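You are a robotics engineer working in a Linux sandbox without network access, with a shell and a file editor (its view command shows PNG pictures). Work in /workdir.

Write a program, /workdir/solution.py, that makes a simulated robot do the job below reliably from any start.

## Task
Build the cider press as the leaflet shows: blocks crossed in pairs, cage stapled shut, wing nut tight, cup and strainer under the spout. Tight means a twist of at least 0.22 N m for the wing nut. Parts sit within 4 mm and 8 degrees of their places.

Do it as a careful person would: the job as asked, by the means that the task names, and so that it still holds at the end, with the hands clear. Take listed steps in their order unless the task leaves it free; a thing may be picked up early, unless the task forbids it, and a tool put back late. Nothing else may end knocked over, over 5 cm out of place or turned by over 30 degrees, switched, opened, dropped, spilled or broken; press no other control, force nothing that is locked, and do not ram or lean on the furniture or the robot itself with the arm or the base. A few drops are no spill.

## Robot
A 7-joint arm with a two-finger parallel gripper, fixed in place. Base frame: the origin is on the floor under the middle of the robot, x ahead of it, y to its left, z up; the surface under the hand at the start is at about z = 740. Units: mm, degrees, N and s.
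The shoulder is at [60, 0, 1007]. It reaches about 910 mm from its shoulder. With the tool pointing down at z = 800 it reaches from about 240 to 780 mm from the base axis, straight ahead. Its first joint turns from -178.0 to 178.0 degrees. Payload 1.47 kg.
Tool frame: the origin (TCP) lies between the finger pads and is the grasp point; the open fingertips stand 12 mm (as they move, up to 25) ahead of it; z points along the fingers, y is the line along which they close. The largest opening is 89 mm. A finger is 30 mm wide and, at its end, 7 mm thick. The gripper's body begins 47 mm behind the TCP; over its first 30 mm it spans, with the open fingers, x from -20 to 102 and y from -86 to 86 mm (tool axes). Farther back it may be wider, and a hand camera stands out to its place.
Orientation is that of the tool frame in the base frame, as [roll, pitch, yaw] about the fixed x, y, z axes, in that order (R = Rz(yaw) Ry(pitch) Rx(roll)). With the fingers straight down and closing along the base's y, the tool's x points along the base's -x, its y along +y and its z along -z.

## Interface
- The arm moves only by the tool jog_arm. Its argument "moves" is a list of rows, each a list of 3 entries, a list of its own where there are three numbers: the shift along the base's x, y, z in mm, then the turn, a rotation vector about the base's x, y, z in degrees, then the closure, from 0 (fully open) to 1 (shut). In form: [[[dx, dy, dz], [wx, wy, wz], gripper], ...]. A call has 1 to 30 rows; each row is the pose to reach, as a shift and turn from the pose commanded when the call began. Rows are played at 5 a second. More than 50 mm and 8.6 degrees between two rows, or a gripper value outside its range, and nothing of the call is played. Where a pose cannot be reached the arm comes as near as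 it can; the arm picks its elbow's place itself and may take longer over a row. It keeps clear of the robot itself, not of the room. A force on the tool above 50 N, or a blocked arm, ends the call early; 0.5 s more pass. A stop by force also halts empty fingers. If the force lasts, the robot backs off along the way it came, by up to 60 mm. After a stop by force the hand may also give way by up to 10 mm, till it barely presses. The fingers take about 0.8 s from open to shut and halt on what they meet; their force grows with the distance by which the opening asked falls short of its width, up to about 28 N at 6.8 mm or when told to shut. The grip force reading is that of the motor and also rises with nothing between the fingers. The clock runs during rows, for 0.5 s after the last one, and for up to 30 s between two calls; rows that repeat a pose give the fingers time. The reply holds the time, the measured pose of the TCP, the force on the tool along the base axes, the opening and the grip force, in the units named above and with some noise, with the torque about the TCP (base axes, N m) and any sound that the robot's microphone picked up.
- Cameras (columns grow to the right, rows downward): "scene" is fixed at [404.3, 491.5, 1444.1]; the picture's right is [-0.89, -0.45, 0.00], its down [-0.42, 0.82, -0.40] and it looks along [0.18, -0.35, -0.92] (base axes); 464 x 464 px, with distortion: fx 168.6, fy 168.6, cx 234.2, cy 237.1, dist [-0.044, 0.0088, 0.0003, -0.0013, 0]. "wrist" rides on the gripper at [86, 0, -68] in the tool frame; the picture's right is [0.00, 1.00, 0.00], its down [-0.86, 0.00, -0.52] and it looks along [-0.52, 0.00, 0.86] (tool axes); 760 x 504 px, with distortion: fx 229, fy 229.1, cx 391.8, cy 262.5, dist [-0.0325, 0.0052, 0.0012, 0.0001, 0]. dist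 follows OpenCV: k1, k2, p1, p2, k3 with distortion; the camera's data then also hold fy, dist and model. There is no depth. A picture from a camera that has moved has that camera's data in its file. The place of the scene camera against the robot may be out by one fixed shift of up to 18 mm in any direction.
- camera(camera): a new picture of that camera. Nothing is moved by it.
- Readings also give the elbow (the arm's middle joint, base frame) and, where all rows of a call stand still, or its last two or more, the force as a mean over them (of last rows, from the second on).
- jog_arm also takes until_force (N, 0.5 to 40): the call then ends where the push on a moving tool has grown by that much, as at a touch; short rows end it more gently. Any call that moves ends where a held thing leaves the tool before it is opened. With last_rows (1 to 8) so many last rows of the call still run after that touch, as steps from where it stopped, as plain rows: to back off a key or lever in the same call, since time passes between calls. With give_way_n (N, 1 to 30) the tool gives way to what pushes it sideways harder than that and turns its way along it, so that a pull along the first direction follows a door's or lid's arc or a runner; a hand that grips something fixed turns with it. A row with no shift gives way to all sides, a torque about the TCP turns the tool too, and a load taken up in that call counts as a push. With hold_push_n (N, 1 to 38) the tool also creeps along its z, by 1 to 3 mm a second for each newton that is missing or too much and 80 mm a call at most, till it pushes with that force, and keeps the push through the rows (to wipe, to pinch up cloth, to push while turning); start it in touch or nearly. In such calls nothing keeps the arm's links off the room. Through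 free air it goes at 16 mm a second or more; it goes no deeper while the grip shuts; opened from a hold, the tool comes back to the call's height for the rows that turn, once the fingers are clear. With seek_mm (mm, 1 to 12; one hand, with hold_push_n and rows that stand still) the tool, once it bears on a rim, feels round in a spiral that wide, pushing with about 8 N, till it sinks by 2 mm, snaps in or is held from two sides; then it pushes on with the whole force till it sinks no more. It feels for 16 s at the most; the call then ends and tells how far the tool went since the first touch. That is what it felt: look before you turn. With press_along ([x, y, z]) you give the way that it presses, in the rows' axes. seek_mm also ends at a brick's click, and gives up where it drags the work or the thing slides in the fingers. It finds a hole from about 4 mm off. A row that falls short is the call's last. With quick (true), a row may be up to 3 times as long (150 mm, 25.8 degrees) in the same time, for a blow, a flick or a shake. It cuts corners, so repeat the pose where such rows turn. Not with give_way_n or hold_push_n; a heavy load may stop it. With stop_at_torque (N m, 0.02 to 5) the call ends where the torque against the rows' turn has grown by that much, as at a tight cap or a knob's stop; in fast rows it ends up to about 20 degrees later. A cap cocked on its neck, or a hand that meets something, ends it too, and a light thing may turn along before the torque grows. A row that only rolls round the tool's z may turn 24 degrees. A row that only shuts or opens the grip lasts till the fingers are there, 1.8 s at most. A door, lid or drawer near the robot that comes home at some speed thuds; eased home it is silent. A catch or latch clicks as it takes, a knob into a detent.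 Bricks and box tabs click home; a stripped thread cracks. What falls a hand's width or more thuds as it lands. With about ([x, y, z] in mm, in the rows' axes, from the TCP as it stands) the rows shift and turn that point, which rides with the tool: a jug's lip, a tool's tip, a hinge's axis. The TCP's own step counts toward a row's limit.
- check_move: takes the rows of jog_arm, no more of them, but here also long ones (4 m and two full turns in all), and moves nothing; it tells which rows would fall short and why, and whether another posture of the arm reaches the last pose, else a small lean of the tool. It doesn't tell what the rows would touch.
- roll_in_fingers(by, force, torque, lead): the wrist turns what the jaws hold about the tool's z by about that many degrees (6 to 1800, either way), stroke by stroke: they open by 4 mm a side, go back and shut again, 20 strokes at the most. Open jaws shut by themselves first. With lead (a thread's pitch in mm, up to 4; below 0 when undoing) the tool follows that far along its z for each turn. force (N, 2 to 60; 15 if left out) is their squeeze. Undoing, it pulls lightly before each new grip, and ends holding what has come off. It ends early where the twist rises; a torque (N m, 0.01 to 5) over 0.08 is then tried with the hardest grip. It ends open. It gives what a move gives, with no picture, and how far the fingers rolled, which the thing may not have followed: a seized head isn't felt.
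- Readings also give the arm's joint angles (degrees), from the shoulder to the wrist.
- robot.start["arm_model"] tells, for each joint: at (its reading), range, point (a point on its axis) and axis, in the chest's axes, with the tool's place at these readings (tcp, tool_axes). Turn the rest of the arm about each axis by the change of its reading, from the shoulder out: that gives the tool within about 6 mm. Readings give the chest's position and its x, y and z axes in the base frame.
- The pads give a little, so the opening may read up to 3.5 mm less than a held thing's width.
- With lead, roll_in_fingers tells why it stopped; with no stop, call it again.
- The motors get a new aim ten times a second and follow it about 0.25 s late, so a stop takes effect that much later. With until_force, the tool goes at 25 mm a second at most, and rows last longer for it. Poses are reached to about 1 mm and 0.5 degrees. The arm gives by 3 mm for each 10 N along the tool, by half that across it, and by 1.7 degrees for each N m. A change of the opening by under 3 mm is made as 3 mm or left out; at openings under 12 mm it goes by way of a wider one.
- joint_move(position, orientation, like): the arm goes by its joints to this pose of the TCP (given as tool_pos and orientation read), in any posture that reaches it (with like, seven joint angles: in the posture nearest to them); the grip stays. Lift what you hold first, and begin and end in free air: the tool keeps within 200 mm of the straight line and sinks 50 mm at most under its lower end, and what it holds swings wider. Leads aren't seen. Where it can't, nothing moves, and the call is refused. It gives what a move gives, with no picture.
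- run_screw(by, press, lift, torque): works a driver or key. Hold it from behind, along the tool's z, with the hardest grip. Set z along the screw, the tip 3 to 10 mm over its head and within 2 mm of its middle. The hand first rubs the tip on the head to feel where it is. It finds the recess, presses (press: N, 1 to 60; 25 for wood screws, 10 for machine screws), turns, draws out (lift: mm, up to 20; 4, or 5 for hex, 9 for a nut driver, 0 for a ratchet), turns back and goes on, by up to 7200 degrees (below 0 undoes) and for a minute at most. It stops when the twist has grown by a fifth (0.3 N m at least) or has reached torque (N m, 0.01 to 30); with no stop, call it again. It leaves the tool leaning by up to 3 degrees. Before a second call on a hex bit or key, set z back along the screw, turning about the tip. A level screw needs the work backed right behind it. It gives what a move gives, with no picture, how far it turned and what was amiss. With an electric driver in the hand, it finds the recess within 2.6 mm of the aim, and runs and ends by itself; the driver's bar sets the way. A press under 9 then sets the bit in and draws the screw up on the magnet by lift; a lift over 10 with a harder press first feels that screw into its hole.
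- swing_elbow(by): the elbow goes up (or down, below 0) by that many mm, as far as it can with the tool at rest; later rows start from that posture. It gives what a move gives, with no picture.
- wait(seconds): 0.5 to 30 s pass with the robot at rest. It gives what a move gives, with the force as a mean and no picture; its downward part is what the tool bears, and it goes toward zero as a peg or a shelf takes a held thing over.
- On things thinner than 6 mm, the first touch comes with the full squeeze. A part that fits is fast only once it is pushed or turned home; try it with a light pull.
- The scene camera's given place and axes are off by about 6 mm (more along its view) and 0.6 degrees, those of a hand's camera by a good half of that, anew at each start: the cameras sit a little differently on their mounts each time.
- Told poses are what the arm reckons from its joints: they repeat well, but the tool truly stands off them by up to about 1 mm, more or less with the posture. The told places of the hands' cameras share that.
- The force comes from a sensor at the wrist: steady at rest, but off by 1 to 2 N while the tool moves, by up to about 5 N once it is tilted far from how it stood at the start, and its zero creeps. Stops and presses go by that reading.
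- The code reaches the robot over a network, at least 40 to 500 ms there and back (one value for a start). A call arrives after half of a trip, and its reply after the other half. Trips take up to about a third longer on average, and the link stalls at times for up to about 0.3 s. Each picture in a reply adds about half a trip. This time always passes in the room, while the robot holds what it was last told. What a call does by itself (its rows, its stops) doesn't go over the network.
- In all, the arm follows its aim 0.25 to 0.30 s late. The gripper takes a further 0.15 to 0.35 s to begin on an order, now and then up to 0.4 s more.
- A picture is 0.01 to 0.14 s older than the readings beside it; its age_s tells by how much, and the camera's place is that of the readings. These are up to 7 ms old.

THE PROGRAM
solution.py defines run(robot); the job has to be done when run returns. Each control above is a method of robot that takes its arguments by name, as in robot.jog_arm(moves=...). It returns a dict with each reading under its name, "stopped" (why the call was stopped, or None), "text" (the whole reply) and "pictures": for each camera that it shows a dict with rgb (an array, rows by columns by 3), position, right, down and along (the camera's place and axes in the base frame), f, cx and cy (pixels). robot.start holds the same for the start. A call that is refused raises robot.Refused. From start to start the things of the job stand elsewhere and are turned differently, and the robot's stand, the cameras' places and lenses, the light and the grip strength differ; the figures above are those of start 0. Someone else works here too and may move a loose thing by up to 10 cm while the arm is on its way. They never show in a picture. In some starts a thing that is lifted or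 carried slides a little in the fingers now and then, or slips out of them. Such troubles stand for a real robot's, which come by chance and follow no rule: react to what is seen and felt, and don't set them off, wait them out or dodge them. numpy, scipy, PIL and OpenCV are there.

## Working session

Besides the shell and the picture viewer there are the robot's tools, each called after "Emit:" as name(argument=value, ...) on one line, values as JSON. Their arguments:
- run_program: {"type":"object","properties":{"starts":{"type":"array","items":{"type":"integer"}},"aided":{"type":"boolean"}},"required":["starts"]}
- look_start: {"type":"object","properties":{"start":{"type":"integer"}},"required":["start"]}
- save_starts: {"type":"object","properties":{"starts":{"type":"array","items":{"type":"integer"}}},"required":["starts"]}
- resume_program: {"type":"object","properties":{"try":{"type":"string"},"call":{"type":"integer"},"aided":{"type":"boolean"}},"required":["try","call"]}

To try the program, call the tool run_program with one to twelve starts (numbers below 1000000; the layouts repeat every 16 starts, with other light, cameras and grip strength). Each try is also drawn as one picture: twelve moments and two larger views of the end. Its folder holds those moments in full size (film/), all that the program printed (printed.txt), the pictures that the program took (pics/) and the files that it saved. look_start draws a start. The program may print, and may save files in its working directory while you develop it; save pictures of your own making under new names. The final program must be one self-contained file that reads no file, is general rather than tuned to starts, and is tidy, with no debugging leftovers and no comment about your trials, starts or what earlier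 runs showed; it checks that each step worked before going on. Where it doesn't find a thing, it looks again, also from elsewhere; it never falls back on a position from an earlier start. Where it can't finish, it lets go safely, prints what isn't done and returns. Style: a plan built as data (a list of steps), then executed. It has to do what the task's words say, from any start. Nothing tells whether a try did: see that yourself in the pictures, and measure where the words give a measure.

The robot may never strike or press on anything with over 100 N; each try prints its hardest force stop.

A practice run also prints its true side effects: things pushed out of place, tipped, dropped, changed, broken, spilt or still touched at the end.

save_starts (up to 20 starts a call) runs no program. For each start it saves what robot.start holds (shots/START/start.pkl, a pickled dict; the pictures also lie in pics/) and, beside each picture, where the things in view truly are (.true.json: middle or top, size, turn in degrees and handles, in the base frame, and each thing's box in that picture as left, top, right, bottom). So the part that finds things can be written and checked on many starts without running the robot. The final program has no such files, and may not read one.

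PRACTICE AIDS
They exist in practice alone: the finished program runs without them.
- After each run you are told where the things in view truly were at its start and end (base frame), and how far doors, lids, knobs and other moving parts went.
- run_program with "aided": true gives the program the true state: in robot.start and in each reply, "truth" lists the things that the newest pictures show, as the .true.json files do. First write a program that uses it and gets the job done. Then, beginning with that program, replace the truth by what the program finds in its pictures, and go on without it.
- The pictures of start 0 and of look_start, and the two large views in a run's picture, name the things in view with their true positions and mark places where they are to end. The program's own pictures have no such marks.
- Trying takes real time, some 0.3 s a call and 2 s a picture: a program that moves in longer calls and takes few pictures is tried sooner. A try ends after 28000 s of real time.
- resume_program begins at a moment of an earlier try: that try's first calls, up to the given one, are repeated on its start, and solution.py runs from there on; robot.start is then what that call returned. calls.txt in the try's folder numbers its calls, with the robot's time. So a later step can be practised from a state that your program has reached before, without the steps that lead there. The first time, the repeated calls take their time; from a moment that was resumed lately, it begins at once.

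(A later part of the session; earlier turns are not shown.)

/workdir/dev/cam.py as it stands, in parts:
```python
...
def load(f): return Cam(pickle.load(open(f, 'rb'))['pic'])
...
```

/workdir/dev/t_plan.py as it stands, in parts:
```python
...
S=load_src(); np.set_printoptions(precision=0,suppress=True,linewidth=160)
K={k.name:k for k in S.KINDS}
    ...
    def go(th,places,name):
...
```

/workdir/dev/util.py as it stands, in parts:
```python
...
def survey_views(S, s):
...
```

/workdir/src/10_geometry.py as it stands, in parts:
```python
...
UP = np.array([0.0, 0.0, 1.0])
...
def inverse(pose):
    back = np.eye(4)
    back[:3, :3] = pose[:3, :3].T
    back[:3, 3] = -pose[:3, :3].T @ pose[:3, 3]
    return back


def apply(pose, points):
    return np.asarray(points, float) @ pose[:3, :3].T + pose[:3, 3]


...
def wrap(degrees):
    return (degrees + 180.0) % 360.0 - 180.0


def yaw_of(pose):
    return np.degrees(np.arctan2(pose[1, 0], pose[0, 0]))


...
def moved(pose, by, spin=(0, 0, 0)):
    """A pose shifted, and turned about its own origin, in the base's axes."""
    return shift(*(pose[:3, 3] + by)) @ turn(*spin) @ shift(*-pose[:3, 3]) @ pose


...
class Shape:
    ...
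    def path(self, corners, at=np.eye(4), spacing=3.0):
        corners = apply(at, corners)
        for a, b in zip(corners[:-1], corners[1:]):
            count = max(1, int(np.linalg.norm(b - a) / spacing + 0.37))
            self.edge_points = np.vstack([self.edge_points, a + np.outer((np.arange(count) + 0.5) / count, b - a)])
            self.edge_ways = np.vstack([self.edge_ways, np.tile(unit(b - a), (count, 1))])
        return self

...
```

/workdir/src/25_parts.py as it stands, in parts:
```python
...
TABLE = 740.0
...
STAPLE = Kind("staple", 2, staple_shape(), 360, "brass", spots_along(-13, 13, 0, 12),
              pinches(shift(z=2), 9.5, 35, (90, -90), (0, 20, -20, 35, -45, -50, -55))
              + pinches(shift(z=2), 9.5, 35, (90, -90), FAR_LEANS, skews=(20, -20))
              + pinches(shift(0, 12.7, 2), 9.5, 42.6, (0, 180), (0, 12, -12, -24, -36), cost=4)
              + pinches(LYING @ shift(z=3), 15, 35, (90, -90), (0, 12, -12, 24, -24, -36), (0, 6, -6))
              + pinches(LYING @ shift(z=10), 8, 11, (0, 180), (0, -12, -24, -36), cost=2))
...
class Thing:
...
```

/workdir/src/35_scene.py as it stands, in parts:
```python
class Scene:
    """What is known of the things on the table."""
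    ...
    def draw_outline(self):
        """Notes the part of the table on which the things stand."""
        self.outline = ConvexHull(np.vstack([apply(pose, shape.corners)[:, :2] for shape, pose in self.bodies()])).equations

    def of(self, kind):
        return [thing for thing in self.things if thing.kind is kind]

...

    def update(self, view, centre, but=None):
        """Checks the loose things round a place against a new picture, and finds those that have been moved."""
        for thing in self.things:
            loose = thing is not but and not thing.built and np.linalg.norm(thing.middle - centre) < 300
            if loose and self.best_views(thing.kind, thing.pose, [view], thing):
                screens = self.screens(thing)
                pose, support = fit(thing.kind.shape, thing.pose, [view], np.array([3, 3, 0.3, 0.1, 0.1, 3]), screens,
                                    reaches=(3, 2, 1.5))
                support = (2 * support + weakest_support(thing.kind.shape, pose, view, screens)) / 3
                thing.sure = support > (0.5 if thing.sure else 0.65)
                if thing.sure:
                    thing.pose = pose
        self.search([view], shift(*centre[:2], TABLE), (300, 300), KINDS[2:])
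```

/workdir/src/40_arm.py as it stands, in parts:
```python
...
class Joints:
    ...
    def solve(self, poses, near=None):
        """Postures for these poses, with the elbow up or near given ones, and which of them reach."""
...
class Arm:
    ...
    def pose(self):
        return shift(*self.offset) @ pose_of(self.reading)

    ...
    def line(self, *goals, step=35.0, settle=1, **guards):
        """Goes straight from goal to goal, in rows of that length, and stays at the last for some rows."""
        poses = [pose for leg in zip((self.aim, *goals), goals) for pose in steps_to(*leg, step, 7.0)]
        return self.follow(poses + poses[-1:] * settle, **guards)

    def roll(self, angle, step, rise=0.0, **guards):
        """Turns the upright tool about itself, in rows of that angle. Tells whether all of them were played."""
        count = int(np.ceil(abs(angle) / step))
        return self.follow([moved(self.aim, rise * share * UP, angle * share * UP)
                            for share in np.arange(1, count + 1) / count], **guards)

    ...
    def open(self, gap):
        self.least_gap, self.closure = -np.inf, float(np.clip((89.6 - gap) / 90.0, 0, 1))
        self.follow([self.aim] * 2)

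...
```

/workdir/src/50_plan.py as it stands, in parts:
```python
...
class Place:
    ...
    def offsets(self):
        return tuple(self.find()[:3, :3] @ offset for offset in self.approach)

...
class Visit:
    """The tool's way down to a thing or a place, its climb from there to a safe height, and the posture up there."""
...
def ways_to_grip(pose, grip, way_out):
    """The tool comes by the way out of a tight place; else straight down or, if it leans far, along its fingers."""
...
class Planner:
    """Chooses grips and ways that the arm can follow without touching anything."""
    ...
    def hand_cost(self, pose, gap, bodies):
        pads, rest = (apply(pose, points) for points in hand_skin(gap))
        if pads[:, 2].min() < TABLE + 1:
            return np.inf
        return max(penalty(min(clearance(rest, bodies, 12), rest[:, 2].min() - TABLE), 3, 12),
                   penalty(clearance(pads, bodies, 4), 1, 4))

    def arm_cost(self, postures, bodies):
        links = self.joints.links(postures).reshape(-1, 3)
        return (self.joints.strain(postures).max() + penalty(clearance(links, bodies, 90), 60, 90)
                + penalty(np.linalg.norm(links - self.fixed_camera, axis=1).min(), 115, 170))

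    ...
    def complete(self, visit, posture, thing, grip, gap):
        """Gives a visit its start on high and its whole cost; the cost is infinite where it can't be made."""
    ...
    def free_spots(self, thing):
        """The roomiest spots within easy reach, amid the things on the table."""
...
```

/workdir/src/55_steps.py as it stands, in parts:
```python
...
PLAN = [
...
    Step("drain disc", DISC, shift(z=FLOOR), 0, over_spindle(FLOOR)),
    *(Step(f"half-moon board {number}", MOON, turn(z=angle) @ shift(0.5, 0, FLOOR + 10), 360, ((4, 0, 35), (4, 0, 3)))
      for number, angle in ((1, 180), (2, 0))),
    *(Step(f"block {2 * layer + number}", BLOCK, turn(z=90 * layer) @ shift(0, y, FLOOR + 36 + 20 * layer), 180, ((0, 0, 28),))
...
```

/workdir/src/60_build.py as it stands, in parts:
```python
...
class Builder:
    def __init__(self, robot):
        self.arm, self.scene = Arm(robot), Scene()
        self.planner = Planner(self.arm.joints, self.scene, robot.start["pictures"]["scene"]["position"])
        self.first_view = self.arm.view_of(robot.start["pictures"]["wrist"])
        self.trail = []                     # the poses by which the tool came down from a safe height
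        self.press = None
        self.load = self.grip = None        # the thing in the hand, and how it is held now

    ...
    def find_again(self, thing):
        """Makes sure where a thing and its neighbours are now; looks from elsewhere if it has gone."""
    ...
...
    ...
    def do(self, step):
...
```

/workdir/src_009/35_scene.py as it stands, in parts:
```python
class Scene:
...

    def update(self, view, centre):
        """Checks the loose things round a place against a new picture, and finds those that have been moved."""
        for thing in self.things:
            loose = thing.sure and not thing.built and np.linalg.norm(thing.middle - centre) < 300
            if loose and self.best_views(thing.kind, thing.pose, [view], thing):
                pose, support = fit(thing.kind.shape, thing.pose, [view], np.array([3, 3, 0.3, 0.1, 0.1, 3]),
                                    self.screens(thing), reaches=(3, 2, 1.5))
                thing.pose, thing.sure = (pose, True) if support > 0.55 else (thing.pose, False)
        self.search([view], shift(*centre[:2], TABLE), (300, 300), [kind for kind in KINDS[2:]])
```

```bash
            heading, radius = self.heading_of(thing.middle)
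            pose = self.over(heading + aside, np.clip(radius - nearer, 340, 540), np.interp(radius, (200, 850), (-4, -26)))
            for view in self.look_from([pose]):
                self.scene.update(view, thing.middle)
                if thing.sure and self.scene.best_views(thing.kind, thing.pose, [view], thing):
                    return
        if not thing.sure:
            self.survey(7 * (thing.setbacks % 3 - 1))
        if not thing.sure:
            raise Setback(f"the {thing.kind.name} isn't to be found")

    def refit(self, thing, view, leeway):
        """Fits a thing, which may have been shifted and turned, to a close view. Tells whether the view bears it out."""
        span, period = np.arange(-21, 22, 3), thing.kind.period
        moves = moves_about(thing.middle, product(span, span, [0]), np.outer(range(-48, 49, 6) if period else [0], UP))
        pose, support = locate(thing.kind.shape, thing.pose, view, leeway, moves, self.scene.bodies(thing))
        if support > SEEN:
            thing.pose = pose
        return support > SEEN

    def refit_supports(self, place, view):
        """Brings up to date the things that fix a place."""
        for support in place.supports:
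            if support.built:
                leeway = (1, 1, 0.5, 0.05, 0.05, 0.2) if support is self.press else (3, 3, 0.7, 0.3, 0.3, 3)
                pose, share = fit(support.kind.shape, support.pose, [view], np.array(leeway), self.scene.bodies(support))
                support.pose = pose if share > 0.45 else support.pose
            else:
                before = support.pose
                support.sure = self.refit(support, view, (3, 3, 0.7, 0.3, 0.3, 3))
                if not support.sure or error_of(support, before)[0] > 15:
                    raise Setback(f"the {support.kind.name} has been moved")

    def refit_load(self, view):
        """Finds how the thing sits in the hand now."""
        thing, guess = self.load, inverse(self.grip.pose)
        moves = moves_about(apply(guess, self.grip.point), product(range(-27, 28, 3), [0], range(-6, 16, 3)),
                            np.outer(range(-40, 41, 5), (0, 1, 0)))
        held, support = locate(thing.kind.shape, guess, view, (3, 0.7, 3, 1.5, 4, 1.5), moves,
                               self.scene.bodies(thing), in_hand=True)
        if support > 0.25:
            self.grip = replace(self.grip, pose=inverse(held))
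        thing.pose = view.tool @ inverse(self.grip.pose)

    # carrying

    def grasp(self, thing, grip, way):
        """Goes in along a way, takes hold of a thing and brings it back out."""
        self.arm.rebase()
        inward = empty_handed(way)
        self.arm.line(*inward, step=5, until_force=8)
        if apart(self.arm.pose, way[-1])[0] > 3:
            self.arm.line(inward[0], step=12, settle=0)
            raise Setback("the fingers met something")
        if not self.arm.shut(grip.width):
            self.arm.open(grip.opening if not thing.way_out else grip.release)
            self.arm.line(*inward[-2::-1], step=12, settle=0)
            raise Setback(f"the grip on the {thing.kind.name} failed")
        self.load, self.grip = thing, grip
        self.arm.line(*way[-2::-1], step=12, settle=0)

    def take(self, thing, transfer):
        grip, visit, expected = transfer.grip, transfer.take, thing.pose
        self.arm.open(grip.opening)
        self.travel(visit.climb[-1], visit.posture)
        self.descend([visit.climb[0], visit.way[0]])
        tilt = 3 if thing.way_out else 0.5
        thing.sure = self.refit(thing, self.arm.look(), (4, 4, 6 if thing.kind is WASHER else 1, tilt, tilt, 4))
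        distance, angle = error_of(thing, expected)
        if not thing.sure or distance > 7 or angle > 10:
            raise Setback(f"the {thing.kind.name} isn't where it was seen")
        correction = thing.pose @ inverse(expected)
        self.grasp(thing, grip, [moved(pose, *between(visit.way[-1], correction @ visit.way[-1])) for pose in visit.way])
        self.withdraw()

    def way_in(self, transfer):
        """The way to a transfer's place for the thing as it now sits in the hand."""
        way = transfer.place.way(transfer.put.angle, self.grip.pose)
        distance, angle = apart(transfer.grip.pose, self.grip.pose)
        if (distance > 4 or angle > 5) and not self.planner.allows(way, self.load, self.grip, transfer.put.posture):
            raise Setback(f"the {self.load.kind.name} has slid too far in the fingers")
        return way

    def lower(self, transfer):
        """Lowers the load into its place. Where it meets something on the way, lifts it and looks again."""
        for nudge in NUDGES:
            view = self.arm.look()
            self.refit_load(view)
            self.refit_supports(transfer.place, view)
            way = [moved(pose, nudge) for pose in self.way_in(transfer)]
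            self.arm.rebase()
            self.arm.line(way[0], step=5)
            self.arm.line(*way[1:], step=5, until_force=8)
            if apart(self.arm.pose, way[-1])[0] < (6 if self.load.kind is NUT else 2.8):
                return way
            self.arm.line(*(pose for pose in way[::-1] if pose[2, 3] > self.arm.pose[2, 3] - 1), step=10, settle=2)
        raise Setback(f"the {self.load.kind.name} doesn't go into its place")

    def let_go(self, place, way):
        """Opens the jaws, backs out and looks where the thing has come to rest."""
        thing, grip = self.load, self.grip
        thing.pose = moved(self.arm.pose @ inverse(grip.pose), -place.drop * UP)
        thing.way_out = tuple(offset + place.drop * UP for offset in place.offsets()) if place.supports else ()
        self.load = self.grip = None
        self.arm.open(grip.release)
        self.arm.line(*empty_handed(way[:-1] + [self.arm.aim])[-2::-1], step=15, settle=2)
        view = self.arm.look()
        thing.sure = self.refit(thing, view, (3, 3, 3, 4, 4, 4))
        if not thing.sure:
            raise Setback(f"the {thing.kind.name} isn't where it was put")
        self.refit_supports(place, view)

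    def put(self, transfer, exact):
        """Puts the load in a transfer's place; if that has to be exact, sets it right while it is a little off."""
        thing, visit, place = self.load, transfer.put, transfer.place
        self.travel(visit.climb[-1], visit.posture)
        self.refit_load(self.arm.look())
        near = self.way_in(transfer)[0]
        self.descend([moved(visit.climb[0], *between(visit.way[0], near)), near])
        for most_distance, most_angle in ((2.2, 5), (2.8, 6), (3.4, 7)):
            self.let_go(place, self.lower(transfer))
            distance, angle = error_of(thing, place.pose(visit.angle))
            if not exact or (distance < most_distance and angle < most_angle):
                return self.withdraw()
            if distance > 12 or angle > 15:
                break
            self.grasp(thing, transfer.grip, way_to(thing.pose @ transfer.grip.pose, place.offsets()))
        raise Setback(f"the {thing.kind.name} is off its place")

    def recover(self):
        """Gets back to a safe height with an empty hand."""
        try:
            self.withdraw()
            transfer = self.load and self.planner.set_down(self.load, self.grip)
            if transfer:
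                self.put(transfer, exact=False)
        except Slip:
            self.note_fall()
        except Setback as setback:
            print(setback)
        self.withdraw()

    def note_fall(self):
        """The load is to be looked for on the table under the hand."""
        thing, self.load, self.grip = self.load, None, None
        thing.pose, thing.sure, thing.way_out = shift(*self.arm.pose[:2, 3], TABLE), False, ()

    # the steps

    def place_of(self, step):
        if step.kind is STAPLE:
            halves = [half for half in self.scene.of(CAGE) if half.built]

            def between_lugs():
                nominal = self.press.pose @ step.pose
                lugs = np.vstack([apply(half.pose, LUGS) for half in halves])
                a, b = lugs[np.argsort(np.linalg.norm(lugs - nominal[:3, 3], axis=1))[:2]]
                x, y, _ = (b - a) @ nominal[:3, :3]
                return shift(*(a + b) / 2) @ turn(z=yaw_of(nominal) + np.degrees(np.arctan(y / x)))
            return Place(halves, between_lugs, step.period, step.approach, lying=LYING)
        if step.kind is STRAINER:
            cup = self.scene.of(CUP)[0]
            return Place([cup], lambda: shift(*cup.pose[:3, 3] + 47 * UP) @ turn(z=yaw_of(self.press.pose)), 0, step.approach)
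        return Place([self.press], lambda: self.press.pose @ step.pose, step.period, step.approach,
                     most_lean=15 if step.kind is NUT else 90)

    def holes_of_rest(self):
        """The places in which a staple stands upright, to be taken anew from above."""
        rest = self.choose(REST)
        self.find_again(rest)
        return [Place([rest], lambda x=x: level(rest.pose) @ shift(x, 0, REST_TOP) @ turn(z=90), 180,
                      ((0, 0, LEG - 2),), 14, LYING, 58) for x in (24, -24)]

    def choose(self, kind):
        """The loose thing of a kind to go for: one that has been set down near its place, else the handiest."""
        for aside in (15, None):
            loose = [thing for thing in self.scene.of(kind) if not thing.built]
            if loose:
                return min(loose, key=lambda thing: (not thing.way_out, thing.setbacks // 3,
                                                     abs(self.heading_of(thing.middle)[1] - 480)))
            if aside:
                self.survey(aside)
        raise Setback(f"no {kind.name} is to be found")

    def install(self, step):
        """Makes one transfer toward a part's place. Tells whether the part is now there."""
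        thing, goal = self.choose(step.kind), self.place_of(step)
        try:
            lying = step.kind is STAPLE and thing.pose[2, 2] > 0.7
            places = self.holes_of_rest() if lying else [goal]
            self.find_again(thing)
            transfer = self.planner.transfer(thing, places)
            if not transfer:
                raise Setback(f"there is no safe grip on the {thing.kind.name}")
            self.take(thing, transfer)
            self.put(transfer, exact=transfer.place is goal)
        except Setback:
            thing.setbacks += 1
            raise
        thing.built = transfer.place is goal
        return thing.built

    def hub_grip(self, nut, heading):
        """The upright tool's pose on the nut's hub, across its wings, from which a clockwise stroke can start."""
        yaw = heading + 45 + (yaw_of(nut.pose) - heading - 45) % 180 - 90
        return shift(*self.press.pose[:2, 3], nut.pose[2, 3]) @ turn(z=yaw) @ NUT.grips[0].pose

    def tighten(self, step):
        """Turns the nut down by half turns, and then by small steps until the twist is enough."""
        nut, heading = self.scene.of(NUT)[0], self.heading_of(self.press.pose[:3, 3])[0]
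        seat, idle = apply(self.press.pose, step.pose[:3, 3])[2], []
        self.arm.open(76)
        start = self.hub_grip(nut, heading)
        self.travel(moved(start, (SAFE_HEIGHT + 25 - start[2, 3]) * UP))
        self.descend([moved(start, 30 * UP)])
        for _ in range(20):
            if not self.refit(nut, self.arm.look(), (1, 1, 3, 2, 2, 4)):
                raise Setback("the wing nut isn't seen on the spindle")
            start, left = self.hub_grip(nut, heading), nut.pose[2, 3] - seat
            self.arm.rebase()
            self.arm.roll(wrap(yaw_of(start) - yaw_of(self.arm.aim) - 150) + 150, 22)
            self.arm.line(start, step=5, until_force=10)
            idle.append(self.arm.twist)
            if not self.arm.shut(NUT.grips[0].width):
                self.arm.open(76)
                raise Setback("the grip on the wing nut failed")
            self.arm.least_gap = -np.inf
            stroke = wrap(yaw_of(start) - heading) + 95
            free = self.arm.roll(-stroke, 22 if left > 3 else 10, -PITCH * stroke / 360, stop_at_torque=0.15)
            tight = not free and self.wring(np.mean(idle))
            nut.pose = level(self.arm.pose @ inverse(NUT.grips[0].pose))
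            self.arm.open(76)
            if tight:
                self.refit(nut, self.arm.look(), (1, 1, 3, 2, 2, 4))
                self.withdraw()
                print(f"the wing nut is tight, {nut.pose[2, 3] - seat:.1f} mm from the height that the leaflet gives it")
                return True
        raise Setback("the wing nut doesn't come tight")

    def wring(self, idle):
        """Turns on by small steps, through the hub's slip in the jaws, and tells whether the twist has come to be enough."""
        for _ in range(18):
            self.arm.roll(-3.5, 2)
            if self.arm.twist - idle > TIGHT:
                return True
        return False

    def do(self, step):
        """Carries a step out, and mends what goes wrong on the way. Tells whether it is done."""
        for _ in range(MOST_TRIES):
            try:
                if not self.load and getattr(self, step.action)(step):
                    return True
            except Setback as setback:
                print(f"{step.name}: {setback}")
                if isinstance(setback, Slip):
                    self.note_fall()
            self.recover()
        return False


def run(robot):
    builder = Builder(robot)
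    for number, step in enumerate(PLAN):
        if not builder.do(step):
            print("not done:", ", ".join(step.name for step in PLAN[number:]))
            return
    print("the cider press is built")
E
python3 - <<'E'
def sub(f,a,b,n=1):
    s=open(f).read(); assert s.count(a)>=1,(f,a); open(f,'w').write(s.replace(a,b) if n==0 else s.replace(a,b,n))
sub('/workdir/src/50_plan.py','247 * near','WRIST * near')
sub('/workdir/src/20_hand.py','OPEN = 88.8\n','OPEN = 88.8\nWRIST = 247.0       # how far the wrist lies behind the TCP\n')
sub('/workdir/src/55_steps.py','PLAN = [\n','PLAN = [\n    Step("look round", PRESS, shift(), 360, action="prepare"),\n')
sub('/workdir/src/50_plan.py','''    def climbs(self''','''    def allows(self, way, thing, grip, posture):
        """Whether the arm can follow a way with a thing in its hand, and let go of it there."""
        bodies = self.scene.bodies(thing)
        postures, reached = self.joints.solve(way, [posture] * len(way))
        costs = [self.hand_cost(pose, grip.release, bodies) for pose in way]
        return reached.all() and self.arm_cost(postures, bodies) + sum(costs) < np.inf

    def climbs(self''')
E
dev/build.sh; cat dev/t_plan.py dev/par.sh dev/t_scene.py
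```

```text
1723 solution.py
import sys; sys.path.insert(0,'/workdir/dev')
from util import *
from scipy.spatial import ConvexHull
S=load_src(); np.set_printoptions(precision=0,suppress=True,linewidth=160)
K={k.name:k for k in S.KINDS}
def lean(p): return np.degrees(np.arcsin(p[2,0]))*-1
for s in map(int,sys.argv[1:]):
    arm,views,press=survey_views(S,s)
    sc=S.Scene(); sc.things=[S.Thing(K[n],p,built=n in('press','leaflet')) for n,p in pickle.load(open(f'/tmp/scene_{s}.pkl','rb'))]
    for t in sc.things: t.pose[2,3]=740+t.kind.stand
    press[2,3]=740
    sc.outline=ConvexHull(np.vstack([S.apply(t.pose,t.kind.shape.corners)[:,:2] for t in sc.things])).equations
    pl=S.Planner(arm.joints,sc,arm.robot.start['pictures']['scene']['position']); out=[]; T=time.time()
    def go(th,places,name):
        for _ in range(3):
            tr=pl.transfer(th,places)
            if not tr:
                out.append(name+':NONE')
                if os.environ.get('DBG'):
                    take,least=pl.takes(th,th.pose,th.kind.grips); put,pleast=pl.puts(th,places[0],th.kind.grips)
                    print(s,name,th.pose[:3,3],S.yaw_of(th.pose),'spots',pl.free_spots(th))
                    print(' '.join('[%d/%d %.0f %.0f|%.0f %.0f]'%(S.yaw_of(g.pose),lean(g.pose),least[g],take(g).cost,pleast[g],put(g).cost) for g in th.kind.grips[:16]))
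                return False
            out.append('%s%s:%.0f(%.0f%s)'%(name,'' if tr.place in places else '*',tr.cost,lean(tr.take.way[-1]),',%d'%tr.grip.skew if tr.grip.skew else ''))
            th.pose=tr.place.pose(tr.put.angle)
            if tr.place in places: return True
    for st in S.PLAN:
        loose=sorted([t for t in sc.of(st.kind) if not t.built],key=lambda t:abs(np.hypot(t.middle[0]-60,t.middle[1])-480))
        if not loose: out.append(st.name+' missing'); continue
        th=loose[0]; nm=st.name.replace('half-moon board ','moon').replace('cage half ','cage').replace(' ','')[:7]
        if st.kind is S.STAPLE:
            r=sc.of(S.REST)[0]
            go(th,[S.Place([r],lambda x=x:r.pose@S.shift(x,0,S.REST_TOP)@S.turn(z=90),180,((0,0,23),),14,S.LYING,58) for x in(24,-24)],'rest')
        pc=S.Place([],lambda:press@st.pose,st.period,st.approach,lying=S.LYING if st.kind is S.STAPLE else np.eye(4),most_lean=1 if st.kind is S.NUT else 90)
        if not go(th,[pc],nm): th.pose=pc.pose(0)
        th.built=True
    print(s,'%.0fs'%(time.time()-T),' '.join(out),flush=True)
#!/bin/bash
export OMP_NUM_THREADS=1 OPENBLAS_NUM_THREADS=1
(python3 $1 0 1 2 3 4 5 > /tmp/o1.txt 2>&1 & sleep 1; python3 $1 7 9 10 12 13 14 > /tmp/o2.txt 2>&1; wait); cat /tmp/o1.txt /tmp/o2.txt
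import sys; sys.path.insert(0,'/workdir/dev')
from util import *
S=load_src(); np.set_printoptions(precision=1,suppress=True,linewidth=160)
OFF={'cage half':(42,0),'half-moon board':(33.3,0),'cup':(11.2,0),'staple':(0,12.5)}
NAME={'press block':'block','cage staple':'staple','red pressure plate':'pressure plate','thrust washer':'washer','juice cup':'cup'}
for s in map(int,sys.argv[1:]):
    arm,views,pose=survey_views(S,s); t=time.time()
    sc=S.Scene(); sc.things.append(S.Thing(S.PRESS,pose,built=True))
    sc.search(views[1:9],pose,(850,450))
    errs=[]
    for tr in truth(s):
        n=NAME.get(tr['name'],tr['name']); c=[S.apply(th.pose,(*OFF.get(n,(0,0)),0))[:2]-tr['centre'][:2] for th in sc.things if th.kind.name==n]
        errs.append((round(float(min([np.linalg.norm(e) for e in c],default=999)),1),n))
    print(s,'%.0fs'%(time.time()-t),'missing',[k.name for k in S.KINDS if len(sc.of(k))<k.count],sorted(errs)[-3:],[(t.pose[:2,3],round(S.yaw_of(t.pose))) for t in sc.of(S.LEAFLET)])
    pickle.dump([(t.kind.name,t.pose) for t in sc.things],open(f'/tmp/scene_{s}.pkl','wb'))
```

```bash
cd /workdir; cat > dev/sub.py <<'E'
def sub(f,a,b,n=1):
    f='/workdir/'+f; s=open(f).read(); assert s.count(a)>=1,(f,a); open(f,'w').write(s.replace(a,b) if n==0 else s.replace(a,b,n))
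E
python3 - <<'E'
import sys; sys.path.insert(0,'/workdir/dev')
from sub import sub
B='src/60_build.py'
sub(B,'yaw = heading + 45 + (yaw_of(nut.pose) - heading - 45) % 180 - 90','yaw = heading - 45 + (yaw_of(nut.pose) - heading + 45) % 180')
sub(B,'self.arm.roll(wrap(yaw_of(start) - yaw_of(self.arm.aim) - 150) + 150, 22)','self.arm.roll(wrap(yaw_of(start) - heading) - wrap(yaw_of(self.arm.aim) - heading), 22)')
sub(B,'''            self.find_again(thing)
            transfer''','''            if thing is not self.just_put:
                self.find_again(thing)
            self.just_put = None
            transfer''')
sub(B,'''        self.load = self.grip = None
        self.arm.open''','''        self.just_put, self.load, self.grip = thing, None, None
        self.arm.open''')
sub(B,'''        self.press = None
''','''        self.press = self.just_put = None
''')
sub(B,'''    def note_fall(self):''','''    def let_down(self):
        """The last resort with a load that has nowhere to go: lowers it till it touches, and lets go."""
        top = self.arm.pose
        with suppress(Slip):
            self.arm.line(moved(top, (TABLE - top[2, 3]) * UP), step=5, until_force=6)
        self.arm.open(self.grip.release)
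        self.arm.line(top)

    def note_fall(self):''')
sub(B,'''        if not builder.do(step):
''','''        if not builder.do(step):
            if builder.load:
                builder.let_down()
''')
sub('src/35_scene.py','view, centre, but=None)','view, centre)')
sub('src/35_scene.py','thing is not but and not thing.built and np','not thing.built and np')
sub('dev/t_plan.py','740+t.kind.stand','740+t.kind.rests[0][2,3]')
sub('dev/t_plan.py','    for st in S.PLAN:\n','    for st in S.PLAN:\n        if st.action!="install": continue\n')
sub('dev/t_plan.py','most_lean=1 if','most_lean=15 if')
sub('dev/t_plan.py',"th.pose=tr.place.pose(tr.put.angle)\n","th.pose=tr.place.pose(tr.put.angle); th.way_out=tuple(o+tr.place.drop*S.UP for o in tr.place.offsets()) if tr.place.supports else ()\n")
E
ls /tmp/*.pkl | wc -l; time dev/par.sh dev/t_plan.py
```

```text
26
0 14s draindi:2(41) moon1:3(12) moon2:3(-12) block1:1(12) block2:1(-12) block3:1(-12) block4:1(-12) block5:2(-24) block6:2(-24) cage1:4(0) cage2:3(0) rest:8(-50) staple1:1(-0) rest*:1(20) rest:5(-55) staple2:0(-12) pressur:0(-0) washer:0(-0) wingnut:0(-0) cup:0(12) straine:0(12)
1 16s draindi:2(41) moon1:3(12) moon2:5(24) block1:1(-12) block2:1(-12) block3:1(12) block4:1(12) block5:1(-12) block6:1(-12) cage1:3(-0) cage2:4(-0) rest*:0(-0) rest:5(-55) staple1:1(-0) rest*:0(-0) rest:5(-55) staple2:1(12) pressur:0(-12) washer:0(-0) wingnut:2(-12) cup*:2(24) cup:0(12) straine:0(12)
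2 21s draindi:2(41) moon1:3(12) moon2*:8(-36,-42) moon2:3(-12) block1:1(12) block2:1(12) block3:1(12) block4:1(-12) block5:1(-12) block6:1(-12) cage1:3(-0) cage2:4(0) rest:11(-50) staple1:0(12) rest*:1(20) rest:6(-55) staple2:0(-12) pressur:0(-0) washer:0(-0) wingnut:0(0) cup*:8(-48) cup:0(12) straine:0(12)
3 9s draindi:2(41) moon1:3(12) moon2*:0(0) moon2:3(12) block1:1(-12) block2:1(12) block3:1(-12) block4:2(-12) block5:2(-12) block6:1(-12) cage1:3(-0) cage2:3(0) rest*:0(0) rest:5(-55) staple1:1(-0) rest:7(-50) staple2:0(-0) pressur:0(-0) washer:0(0) wingnut:0(0) cup:0(12) straine:0(12)
4 9s draindi:2(41) moon1:3(12) moon2:3(-12) block1:1(12) block2:1(12) block3:1(-12) block4:1(-12) block5:1(-12) block6:4(-36) cage1:3(0) cage2*:0(-0) cage2:3(-0) rest:7(-50) staple1:1(12) rest:6(-55) staple2:0(-12) pressur:0(0) washer:0(-0) wingnut:0(-0) cup:2(12) straine:0(12)
5 20s draindi:2(41) moon1:4(12) moon2:3(12) block1:1(12) block2:1(12) block3:1(-12) block4:1(12) block5:1(12) block6:1(-12) cage1:3(-0) cage2*:4(24) cage2:3(-0) rest:6(-45) staple1:3(-36) rest*:6(-24) rest:5(-50) staple2:4(-36) pressur:0(0) washer:0(-12) wingnut*:3(-36) wingnut:0(-0) cup:0(12) straine:2(35)
7 22s draindi:2(41) moon1:3(12) moon2*:10(-48,42) moon2:3(12) block1:1(-12) block2:1(12) block3:1(12) block4:2(12) block5:1(-12) block6:1(-12) cage1:3(-0) cage2:3(0) rest:6(-55) staple1:1(-0) rest*:0(-0) rest:5(-55) staple2:0(-0) pressur:0(-0) washer:0(0) wingnut:0(-0) cup*:2(35) cup:0(12) straine:0(12)
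9 14s draindi:2(41) moon1:3(12) moon2:3(-12) block1:1(12) block2:1(12) block3:1(12) block4:1(12) block5:1(-12) block6*:7(-48,25) block6:1(-12) cage1:4(0) cage2:3(-0) rest:6(-50) staple1:1(12) rest*:0(0) rest:4(-55) staple2:0(-12) pressur:1(-24) washer:0(0) wingnut:2(-12) cup:0(12) straine:0(12)
10 22s draindi:2(41) moon1:3(12) moon2:3(12) block1:1(12) block2:1(12) block3:1(-12) block4:1(-12) block5*:7(-36,-42) block5:1(12) block6:2(-24) cage1:3(-0) cage2:3(0) rest:10(-55) staple1:1(-0) rest*:0(0) rest:7(-55) staple2:0(-0) pressur:0(0) washer:0(-0) wingnut:0(-0) cup*:6(-48) cup:0(12) straine:7(35)
12 15s draindi:2(41) moon1:3(12) moon2:3(-24) block1:1(-12) block2:1(12) block3:1(-12) block4:2(-12) block5:1(-12) block6:2(-24) cage1:3(0) cage2*:9(-24) cage2:3(-0) rest:4(-50) staple1:2(-36) rest:NONE staple2:NONE pressur:2(-36) washer:0(-0) wingnut:0(0) cup:0(12) straine:0(12)
13 17s draindi:2(41) moon1:3(12) moon2:6(-12) block1:1(12) block2:1(12) block3:1(-12) block4:1(-12) block5*:7(-48,-25) block5:1(-12) block6*:7(-48,-25) block6:1(-12) cage1:4(-0) cage2:9(-24) rest:6(-55) staple1:1(0) rest*:0(0) rest:5(-55) staple2:0(0) pressur:0(-0) washer:0(-0) wingnut:0(0) cup:7(12) straine:0(12)
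14 15s draindi:2(41) moon1:3(12) moon2:3(12) block1:1(12) block2:1(12) block3:1(12) block4:1(12) block5:1(-12) block6:1(-12) cage1:3(0) cage2:3(0) rest*:0(-20) rest:5(-55) staple1:1(-0) rest:6(-50) staple2:1(12) pressur:0(0) washer:0(-12) wingnut:0(0) cup*:7(-48) cup:0(12) straine:0(12)
real	1m47.062s
user	3m14.731s
sys	0m0.547s
```

```bash
cd /workdir; cat > dev/t_12.py <<'E'
exec(open('/workdir/dev/t_plan.py').read().replace("                return False\n","                global TH; TH=th; raise SystemExit\n").replace('for s in map','def main():\n global sc,pl,arm,press\n for s in map').replace('\n    ','\n     ').split('def lean')[0])
def lean(p): return np.degrees(np.arcsin(p[2,0]))*-1
s=12
arm,views,press=survey_views(S,s)
sc=S.Scene(); sc.things=[S.Thing(K[n],p,built=n in('press','leaflet')) for n,p in pickle.load(open(f'/tmp/scene_{s}.pkl','rb'))]
for t in sc.things: t.pose[2,3]=740+t.kind.rests[0][2,3]
press[2,3]=740; sc.draw_outline()
for t in sc.things: print(t.kind.name,t.pose[:2,3],round(S.yaw_of(t.pose)),end='; ')
pl=S.Planner(arm.joints,sc,arm.robot.start['pictures']['scene']['position'])
for st in S.PLAN[1:12]:
    th=[t for t in sc.of(st.kind) if not t.built][0]; th.pose=press@st.pose; th.built=True
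th=max(sc.of(S.STAPLE),key=lambda t:t.pose[1,3]); print('\n',S.apply(S.inverse(press),th.middle))
bodies=sc.bodies(th)
for g in S.STAPLE.grips:
  for way in S.ways_to_grip(th.pose,g,()):
    q,ok=arm.joints.solve([way[-1]])
    if ok[0]:
        hc=[pl.hand_cost(p,g.opening,bodies) for p in way]; ac=pl.arm_cost(q,bodies)
        if hc[-1]<np.inf: print(round(S.yaw_of(g.pose)),round(lean(g.pose)),g.skew,g.width,q[0],np.array(hc),round(ac,1),pl.complete(S.Visit(way,0,0),q[0],th,g,g.opening).cost)
print(pl.free_spots(th))
E
python3 dev/t_12.py
```

```text
press [472. 318.] -45; leaflet [916. 202.] 46; cage half [551. 503.] -58; cage half [614. 233.] -24; drain disc [320. 446.] -45; half-moon board [303. 772.] -14; half-moon board [159. 385.] 45; staple rest [846. 113.] 45; pressure plate [ 885. -166.] -45; cup [732.  85.] 120; block [ -4. 571.] 100; block [ 44. 683.] 87; block [258. 627.] 89; block [506. 593.] 37; block [139. 810.] 91; block [191. 586.] 130; strainer [579.  28.] -45; washer [ 659. -141.] -45; wing nut [459.  66.] 61; staple [685. -37.] -97; staple [628. 370.] -122; 
 [ 85. 150.   6.]
90 20 0 35 [27. 71.  0. 37. 17. 82. 55.] [0. 4.] 2.1 inf
-90 -20 0 35 [  27.   71.    0.   37.   17.   82. -125.] [0. 4.] 2.2 inf
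180 0 0 42.6 [ 32.  57.  -0.  64.   0.  59. -26.] [0. 0.] inf inf
180 -12 0 42.6 [ 31.  48.   0.  83.   9.  38. -33.] [0. 2.] inf inf
[array([238., 489., 740.]), array([138., 443., 740.]), array([163., 581., 740.]), array([ 60., 520., 740.])]
```

```bash
cd /workdir; ls; wc -l src/*.py; cat dev/log.py; cat dev/t_12.py
```

```text
__pycache__
dev
pics
runs
shots
solution.py
src
src_009
start0
view
  187 src/10_geometry.py
   96 src/20_hand.py
  187 src/25_parts.py
  300 src/30_vision.py
   89 src/35_scene.py
  190 src/40_arm.py
  247 src/50_plan.py
   37 src/55_steps.py
  402 src/60_build.py
 1735 total


# ---- development logging (not part of the final program)
import time, pickle, traceback
np.set_printoptions(precision=1, suppress=True, linewidth=200)
_log = open('log.txt', 'w'); _n = [0]; _T0 = time.time(); _B = [None]
def L(*a): print('[%d]' % _n[0], *a, file=_log, flush=True)
class _Robot:
    def __init__(s, r): s.r, s.start, s.Refused = r, r.start, r.Refused
    def __getattr__(s, name):
        def call(**k):
            try: out = getattr(s.r, name)(**k)
            except s.r.Refused as e:
                _n[0] += 1; L('REFUSED', name, e); raise
            _n[0] += 1
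            if name != 'camera':
                extra = {a: b for a, b in k.items() if a not in ('moves', 'position', 'orientation', 'like')}
                snd = [l for l in out['text'].split('\n') if 'sound' in l or 'heard' in l]
                if out['stopped'] or extra or snd or name not in ('jog_arm', 'joint_move') or VERBOSE:
                    L('  ', name, extra or '', np.array(out['tool_pos']), 'F', np.array(out['wrist_force']), 'gap', out['finger_gap'], out['stopped'] or '', *snd)
            return out
        return call
VERBOSE = False
_names = {id(k.shape): k.name for k in KINDS}
def _draw(view, shape, pose, others, tag):
    p, _ = visible_edges(shape, pose, view, others)
    u = view.project(apply(pose, p)); im = cv2.resize(view.rgb[..., ::-1], None, fx=2, fy=2, interpolation=cv2.INTER_CUBIC)
    for a in (u + 0.5) * 2 - 0.5: cv2.circle(im, (int(round(a[0])), int(round(a[1]))), 1, (0, 255, 0), -1)
    cv2.imwrite('f%03d_%s.jpg' % (_n[0], tag.replace(' ', '_')), im)
_fit = fit
def fit(shape, guess, views, leeway, others=(), **k):
    pose, sup = _fit(shape, guess, views, leeway, others, **k)
    if 'reaches' not in k or k.get('in_hand'):
        d, r = between(guess, pose); h = k.get('in_hand')
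        L('   fit', 'HELD' if h else '', _names.get(id(shape)), d, r, 'sup %.2f' % sup)
        if shape is not PRESS.shape or sup < 0.6: _draw(views[0], shape, views[0].tool @ pose if h else pose, others, ('held_' if h else '') + str(_names.get(id(shape))))
    return pose, sup
def _wrap(cls, name, before=None, after=None):
    f = getattr(cls, name)
    def g(self, *a, **k):
        if before: before(self, *a, **k)
        try: out = f(self, *a, **k)
        except Setback as e:
            if not getattr(e, 'told', 0): L('SETBACK in', name, e); e.told = 1
            raise
        if after: after(self, out, *a, **k)
        return out
    setattr(cls, name, g)
def _lean(p): return round(-np.degrees(np.arcsin(p[2, 0])))
def _state(b):
    return dict(things=[(t.kind.name, t.pose, t.sure, t.built) for t in b.scene.things], mount=b.arm.mount, told=b.arm.told_mount, outline=b.scene.outline)
def _before_do(b, step):
    L('STEP', step.name, 't=%.0f real=%.0f' % (b.arm.reading['t'], time.time() - _T0)); pickle.dump(_state(b), open('state%03d.pkl' % _n[0], 'wb'))
def _after_put(b, out, thing, tr, *a):
    d, r = between(tr.place.pose(tr.put.angle), thing.pose); L('  placed off', d, r)
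_wrap(Builder, 'do', _before_do)
_wrap(Builder, 'take', lambda b, th, tr: L(' take', th.kind.name, th.pose[:3, 3], round(yaw_of(th.pose)), 'lean', _lean(tr.take.way[-1]), '->', _lean(tr.put.way[-1]), 'skew', tr.grip.skew, 'cost %.1f' % tr.cost, '' if tr.place.supports else 'RELAY'),
      lambda b, o, th, tr: L('  gap', b.arm.gap, 'of', tr.grip.width))
_wrap(Builder, 'put', None, _after_put)
_wrap(Builder, 'prepare', None, lambda b, o: L('press', b.press.pose[:3, 3], '%.2f' % yaw_of(b.press.pose), 'mount', *between(np.eye(4), inverse(b.arm.told_mount) @ b.arm.mount), 'missing', [k.name for k in KINDS if len(b.scene.of(k)) < k.count]))
_run = run
def run(robot):
    try: _run(_Robot(robot))
    except Exception: L(traceback.format_exc()); print('crashed')
    L('END real=%.0f' % (time.time() - _T0))
exec(open('/workdir/dev/t_plan.py').read().replace("                return False\n","                global TH; TH=th; raise SystemExit\n").replace('for s in map','def main():\n global sc,pl,arm,press\n for s in map').replace('\n    ','\n     ').split('def lean')[0])
def lean(p): return np.degrees(np.arcsin(p[2,0]))*-1
s=12
arm,views,press=survey_views(S,s)
sc=S.Scene(); sc.things=[S.Thing(K[n],p,built=n in('press','leaflet')) for n,p in pickle.load(open(f'/tmp/scene_{s}.pkl','rb'))]
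for t in sc.things: t.pose[2,3]=740+t.kind.rests[0][2,3]
press[2,3]=740; sc.draw_outline()
for t in sc.things: print(t.kind.name,t.pose[:2,3],round(S.yaw_of(t.pose)),end='; ')
pl=S.Planner(arm.joints,sc,arm.robot.start['pictures']['scene']['position'])
for st in S.PLAN[1:12]:
    th=[t for t in sc.of(st.kind) if not t.built][0]; th.pose=press@st.pose; th.built=True
th=max(sc.of(S.STAPLE),key=lambda t:t.pose[1,3]); print('\n',S.apply(S.inverse(press),th.middle))
bodies=sc.bodies(th)
for g in S.STAPLE.grips:
  for way in S.ways_to_grip(th.pose,g,()):
    q,ok=arm.joints.solve([way[-1]])
    if ok[0]:
        hc=[pl.hand_cost(p,g.opening,bodies) for p in way]; ac=pl.arm_cost(q,bodies)
        if hc[-1]<np.inf: print(round(S.yaw_of(g.pose)),round(lean(g.pose)),g.skew,g.width,q[0],np.array(hc),round(ac,1),pl.complete(S.Visit(way,0,0),q[0],th,g,g.opening).cost)
print(pl.free_spots(th))
```

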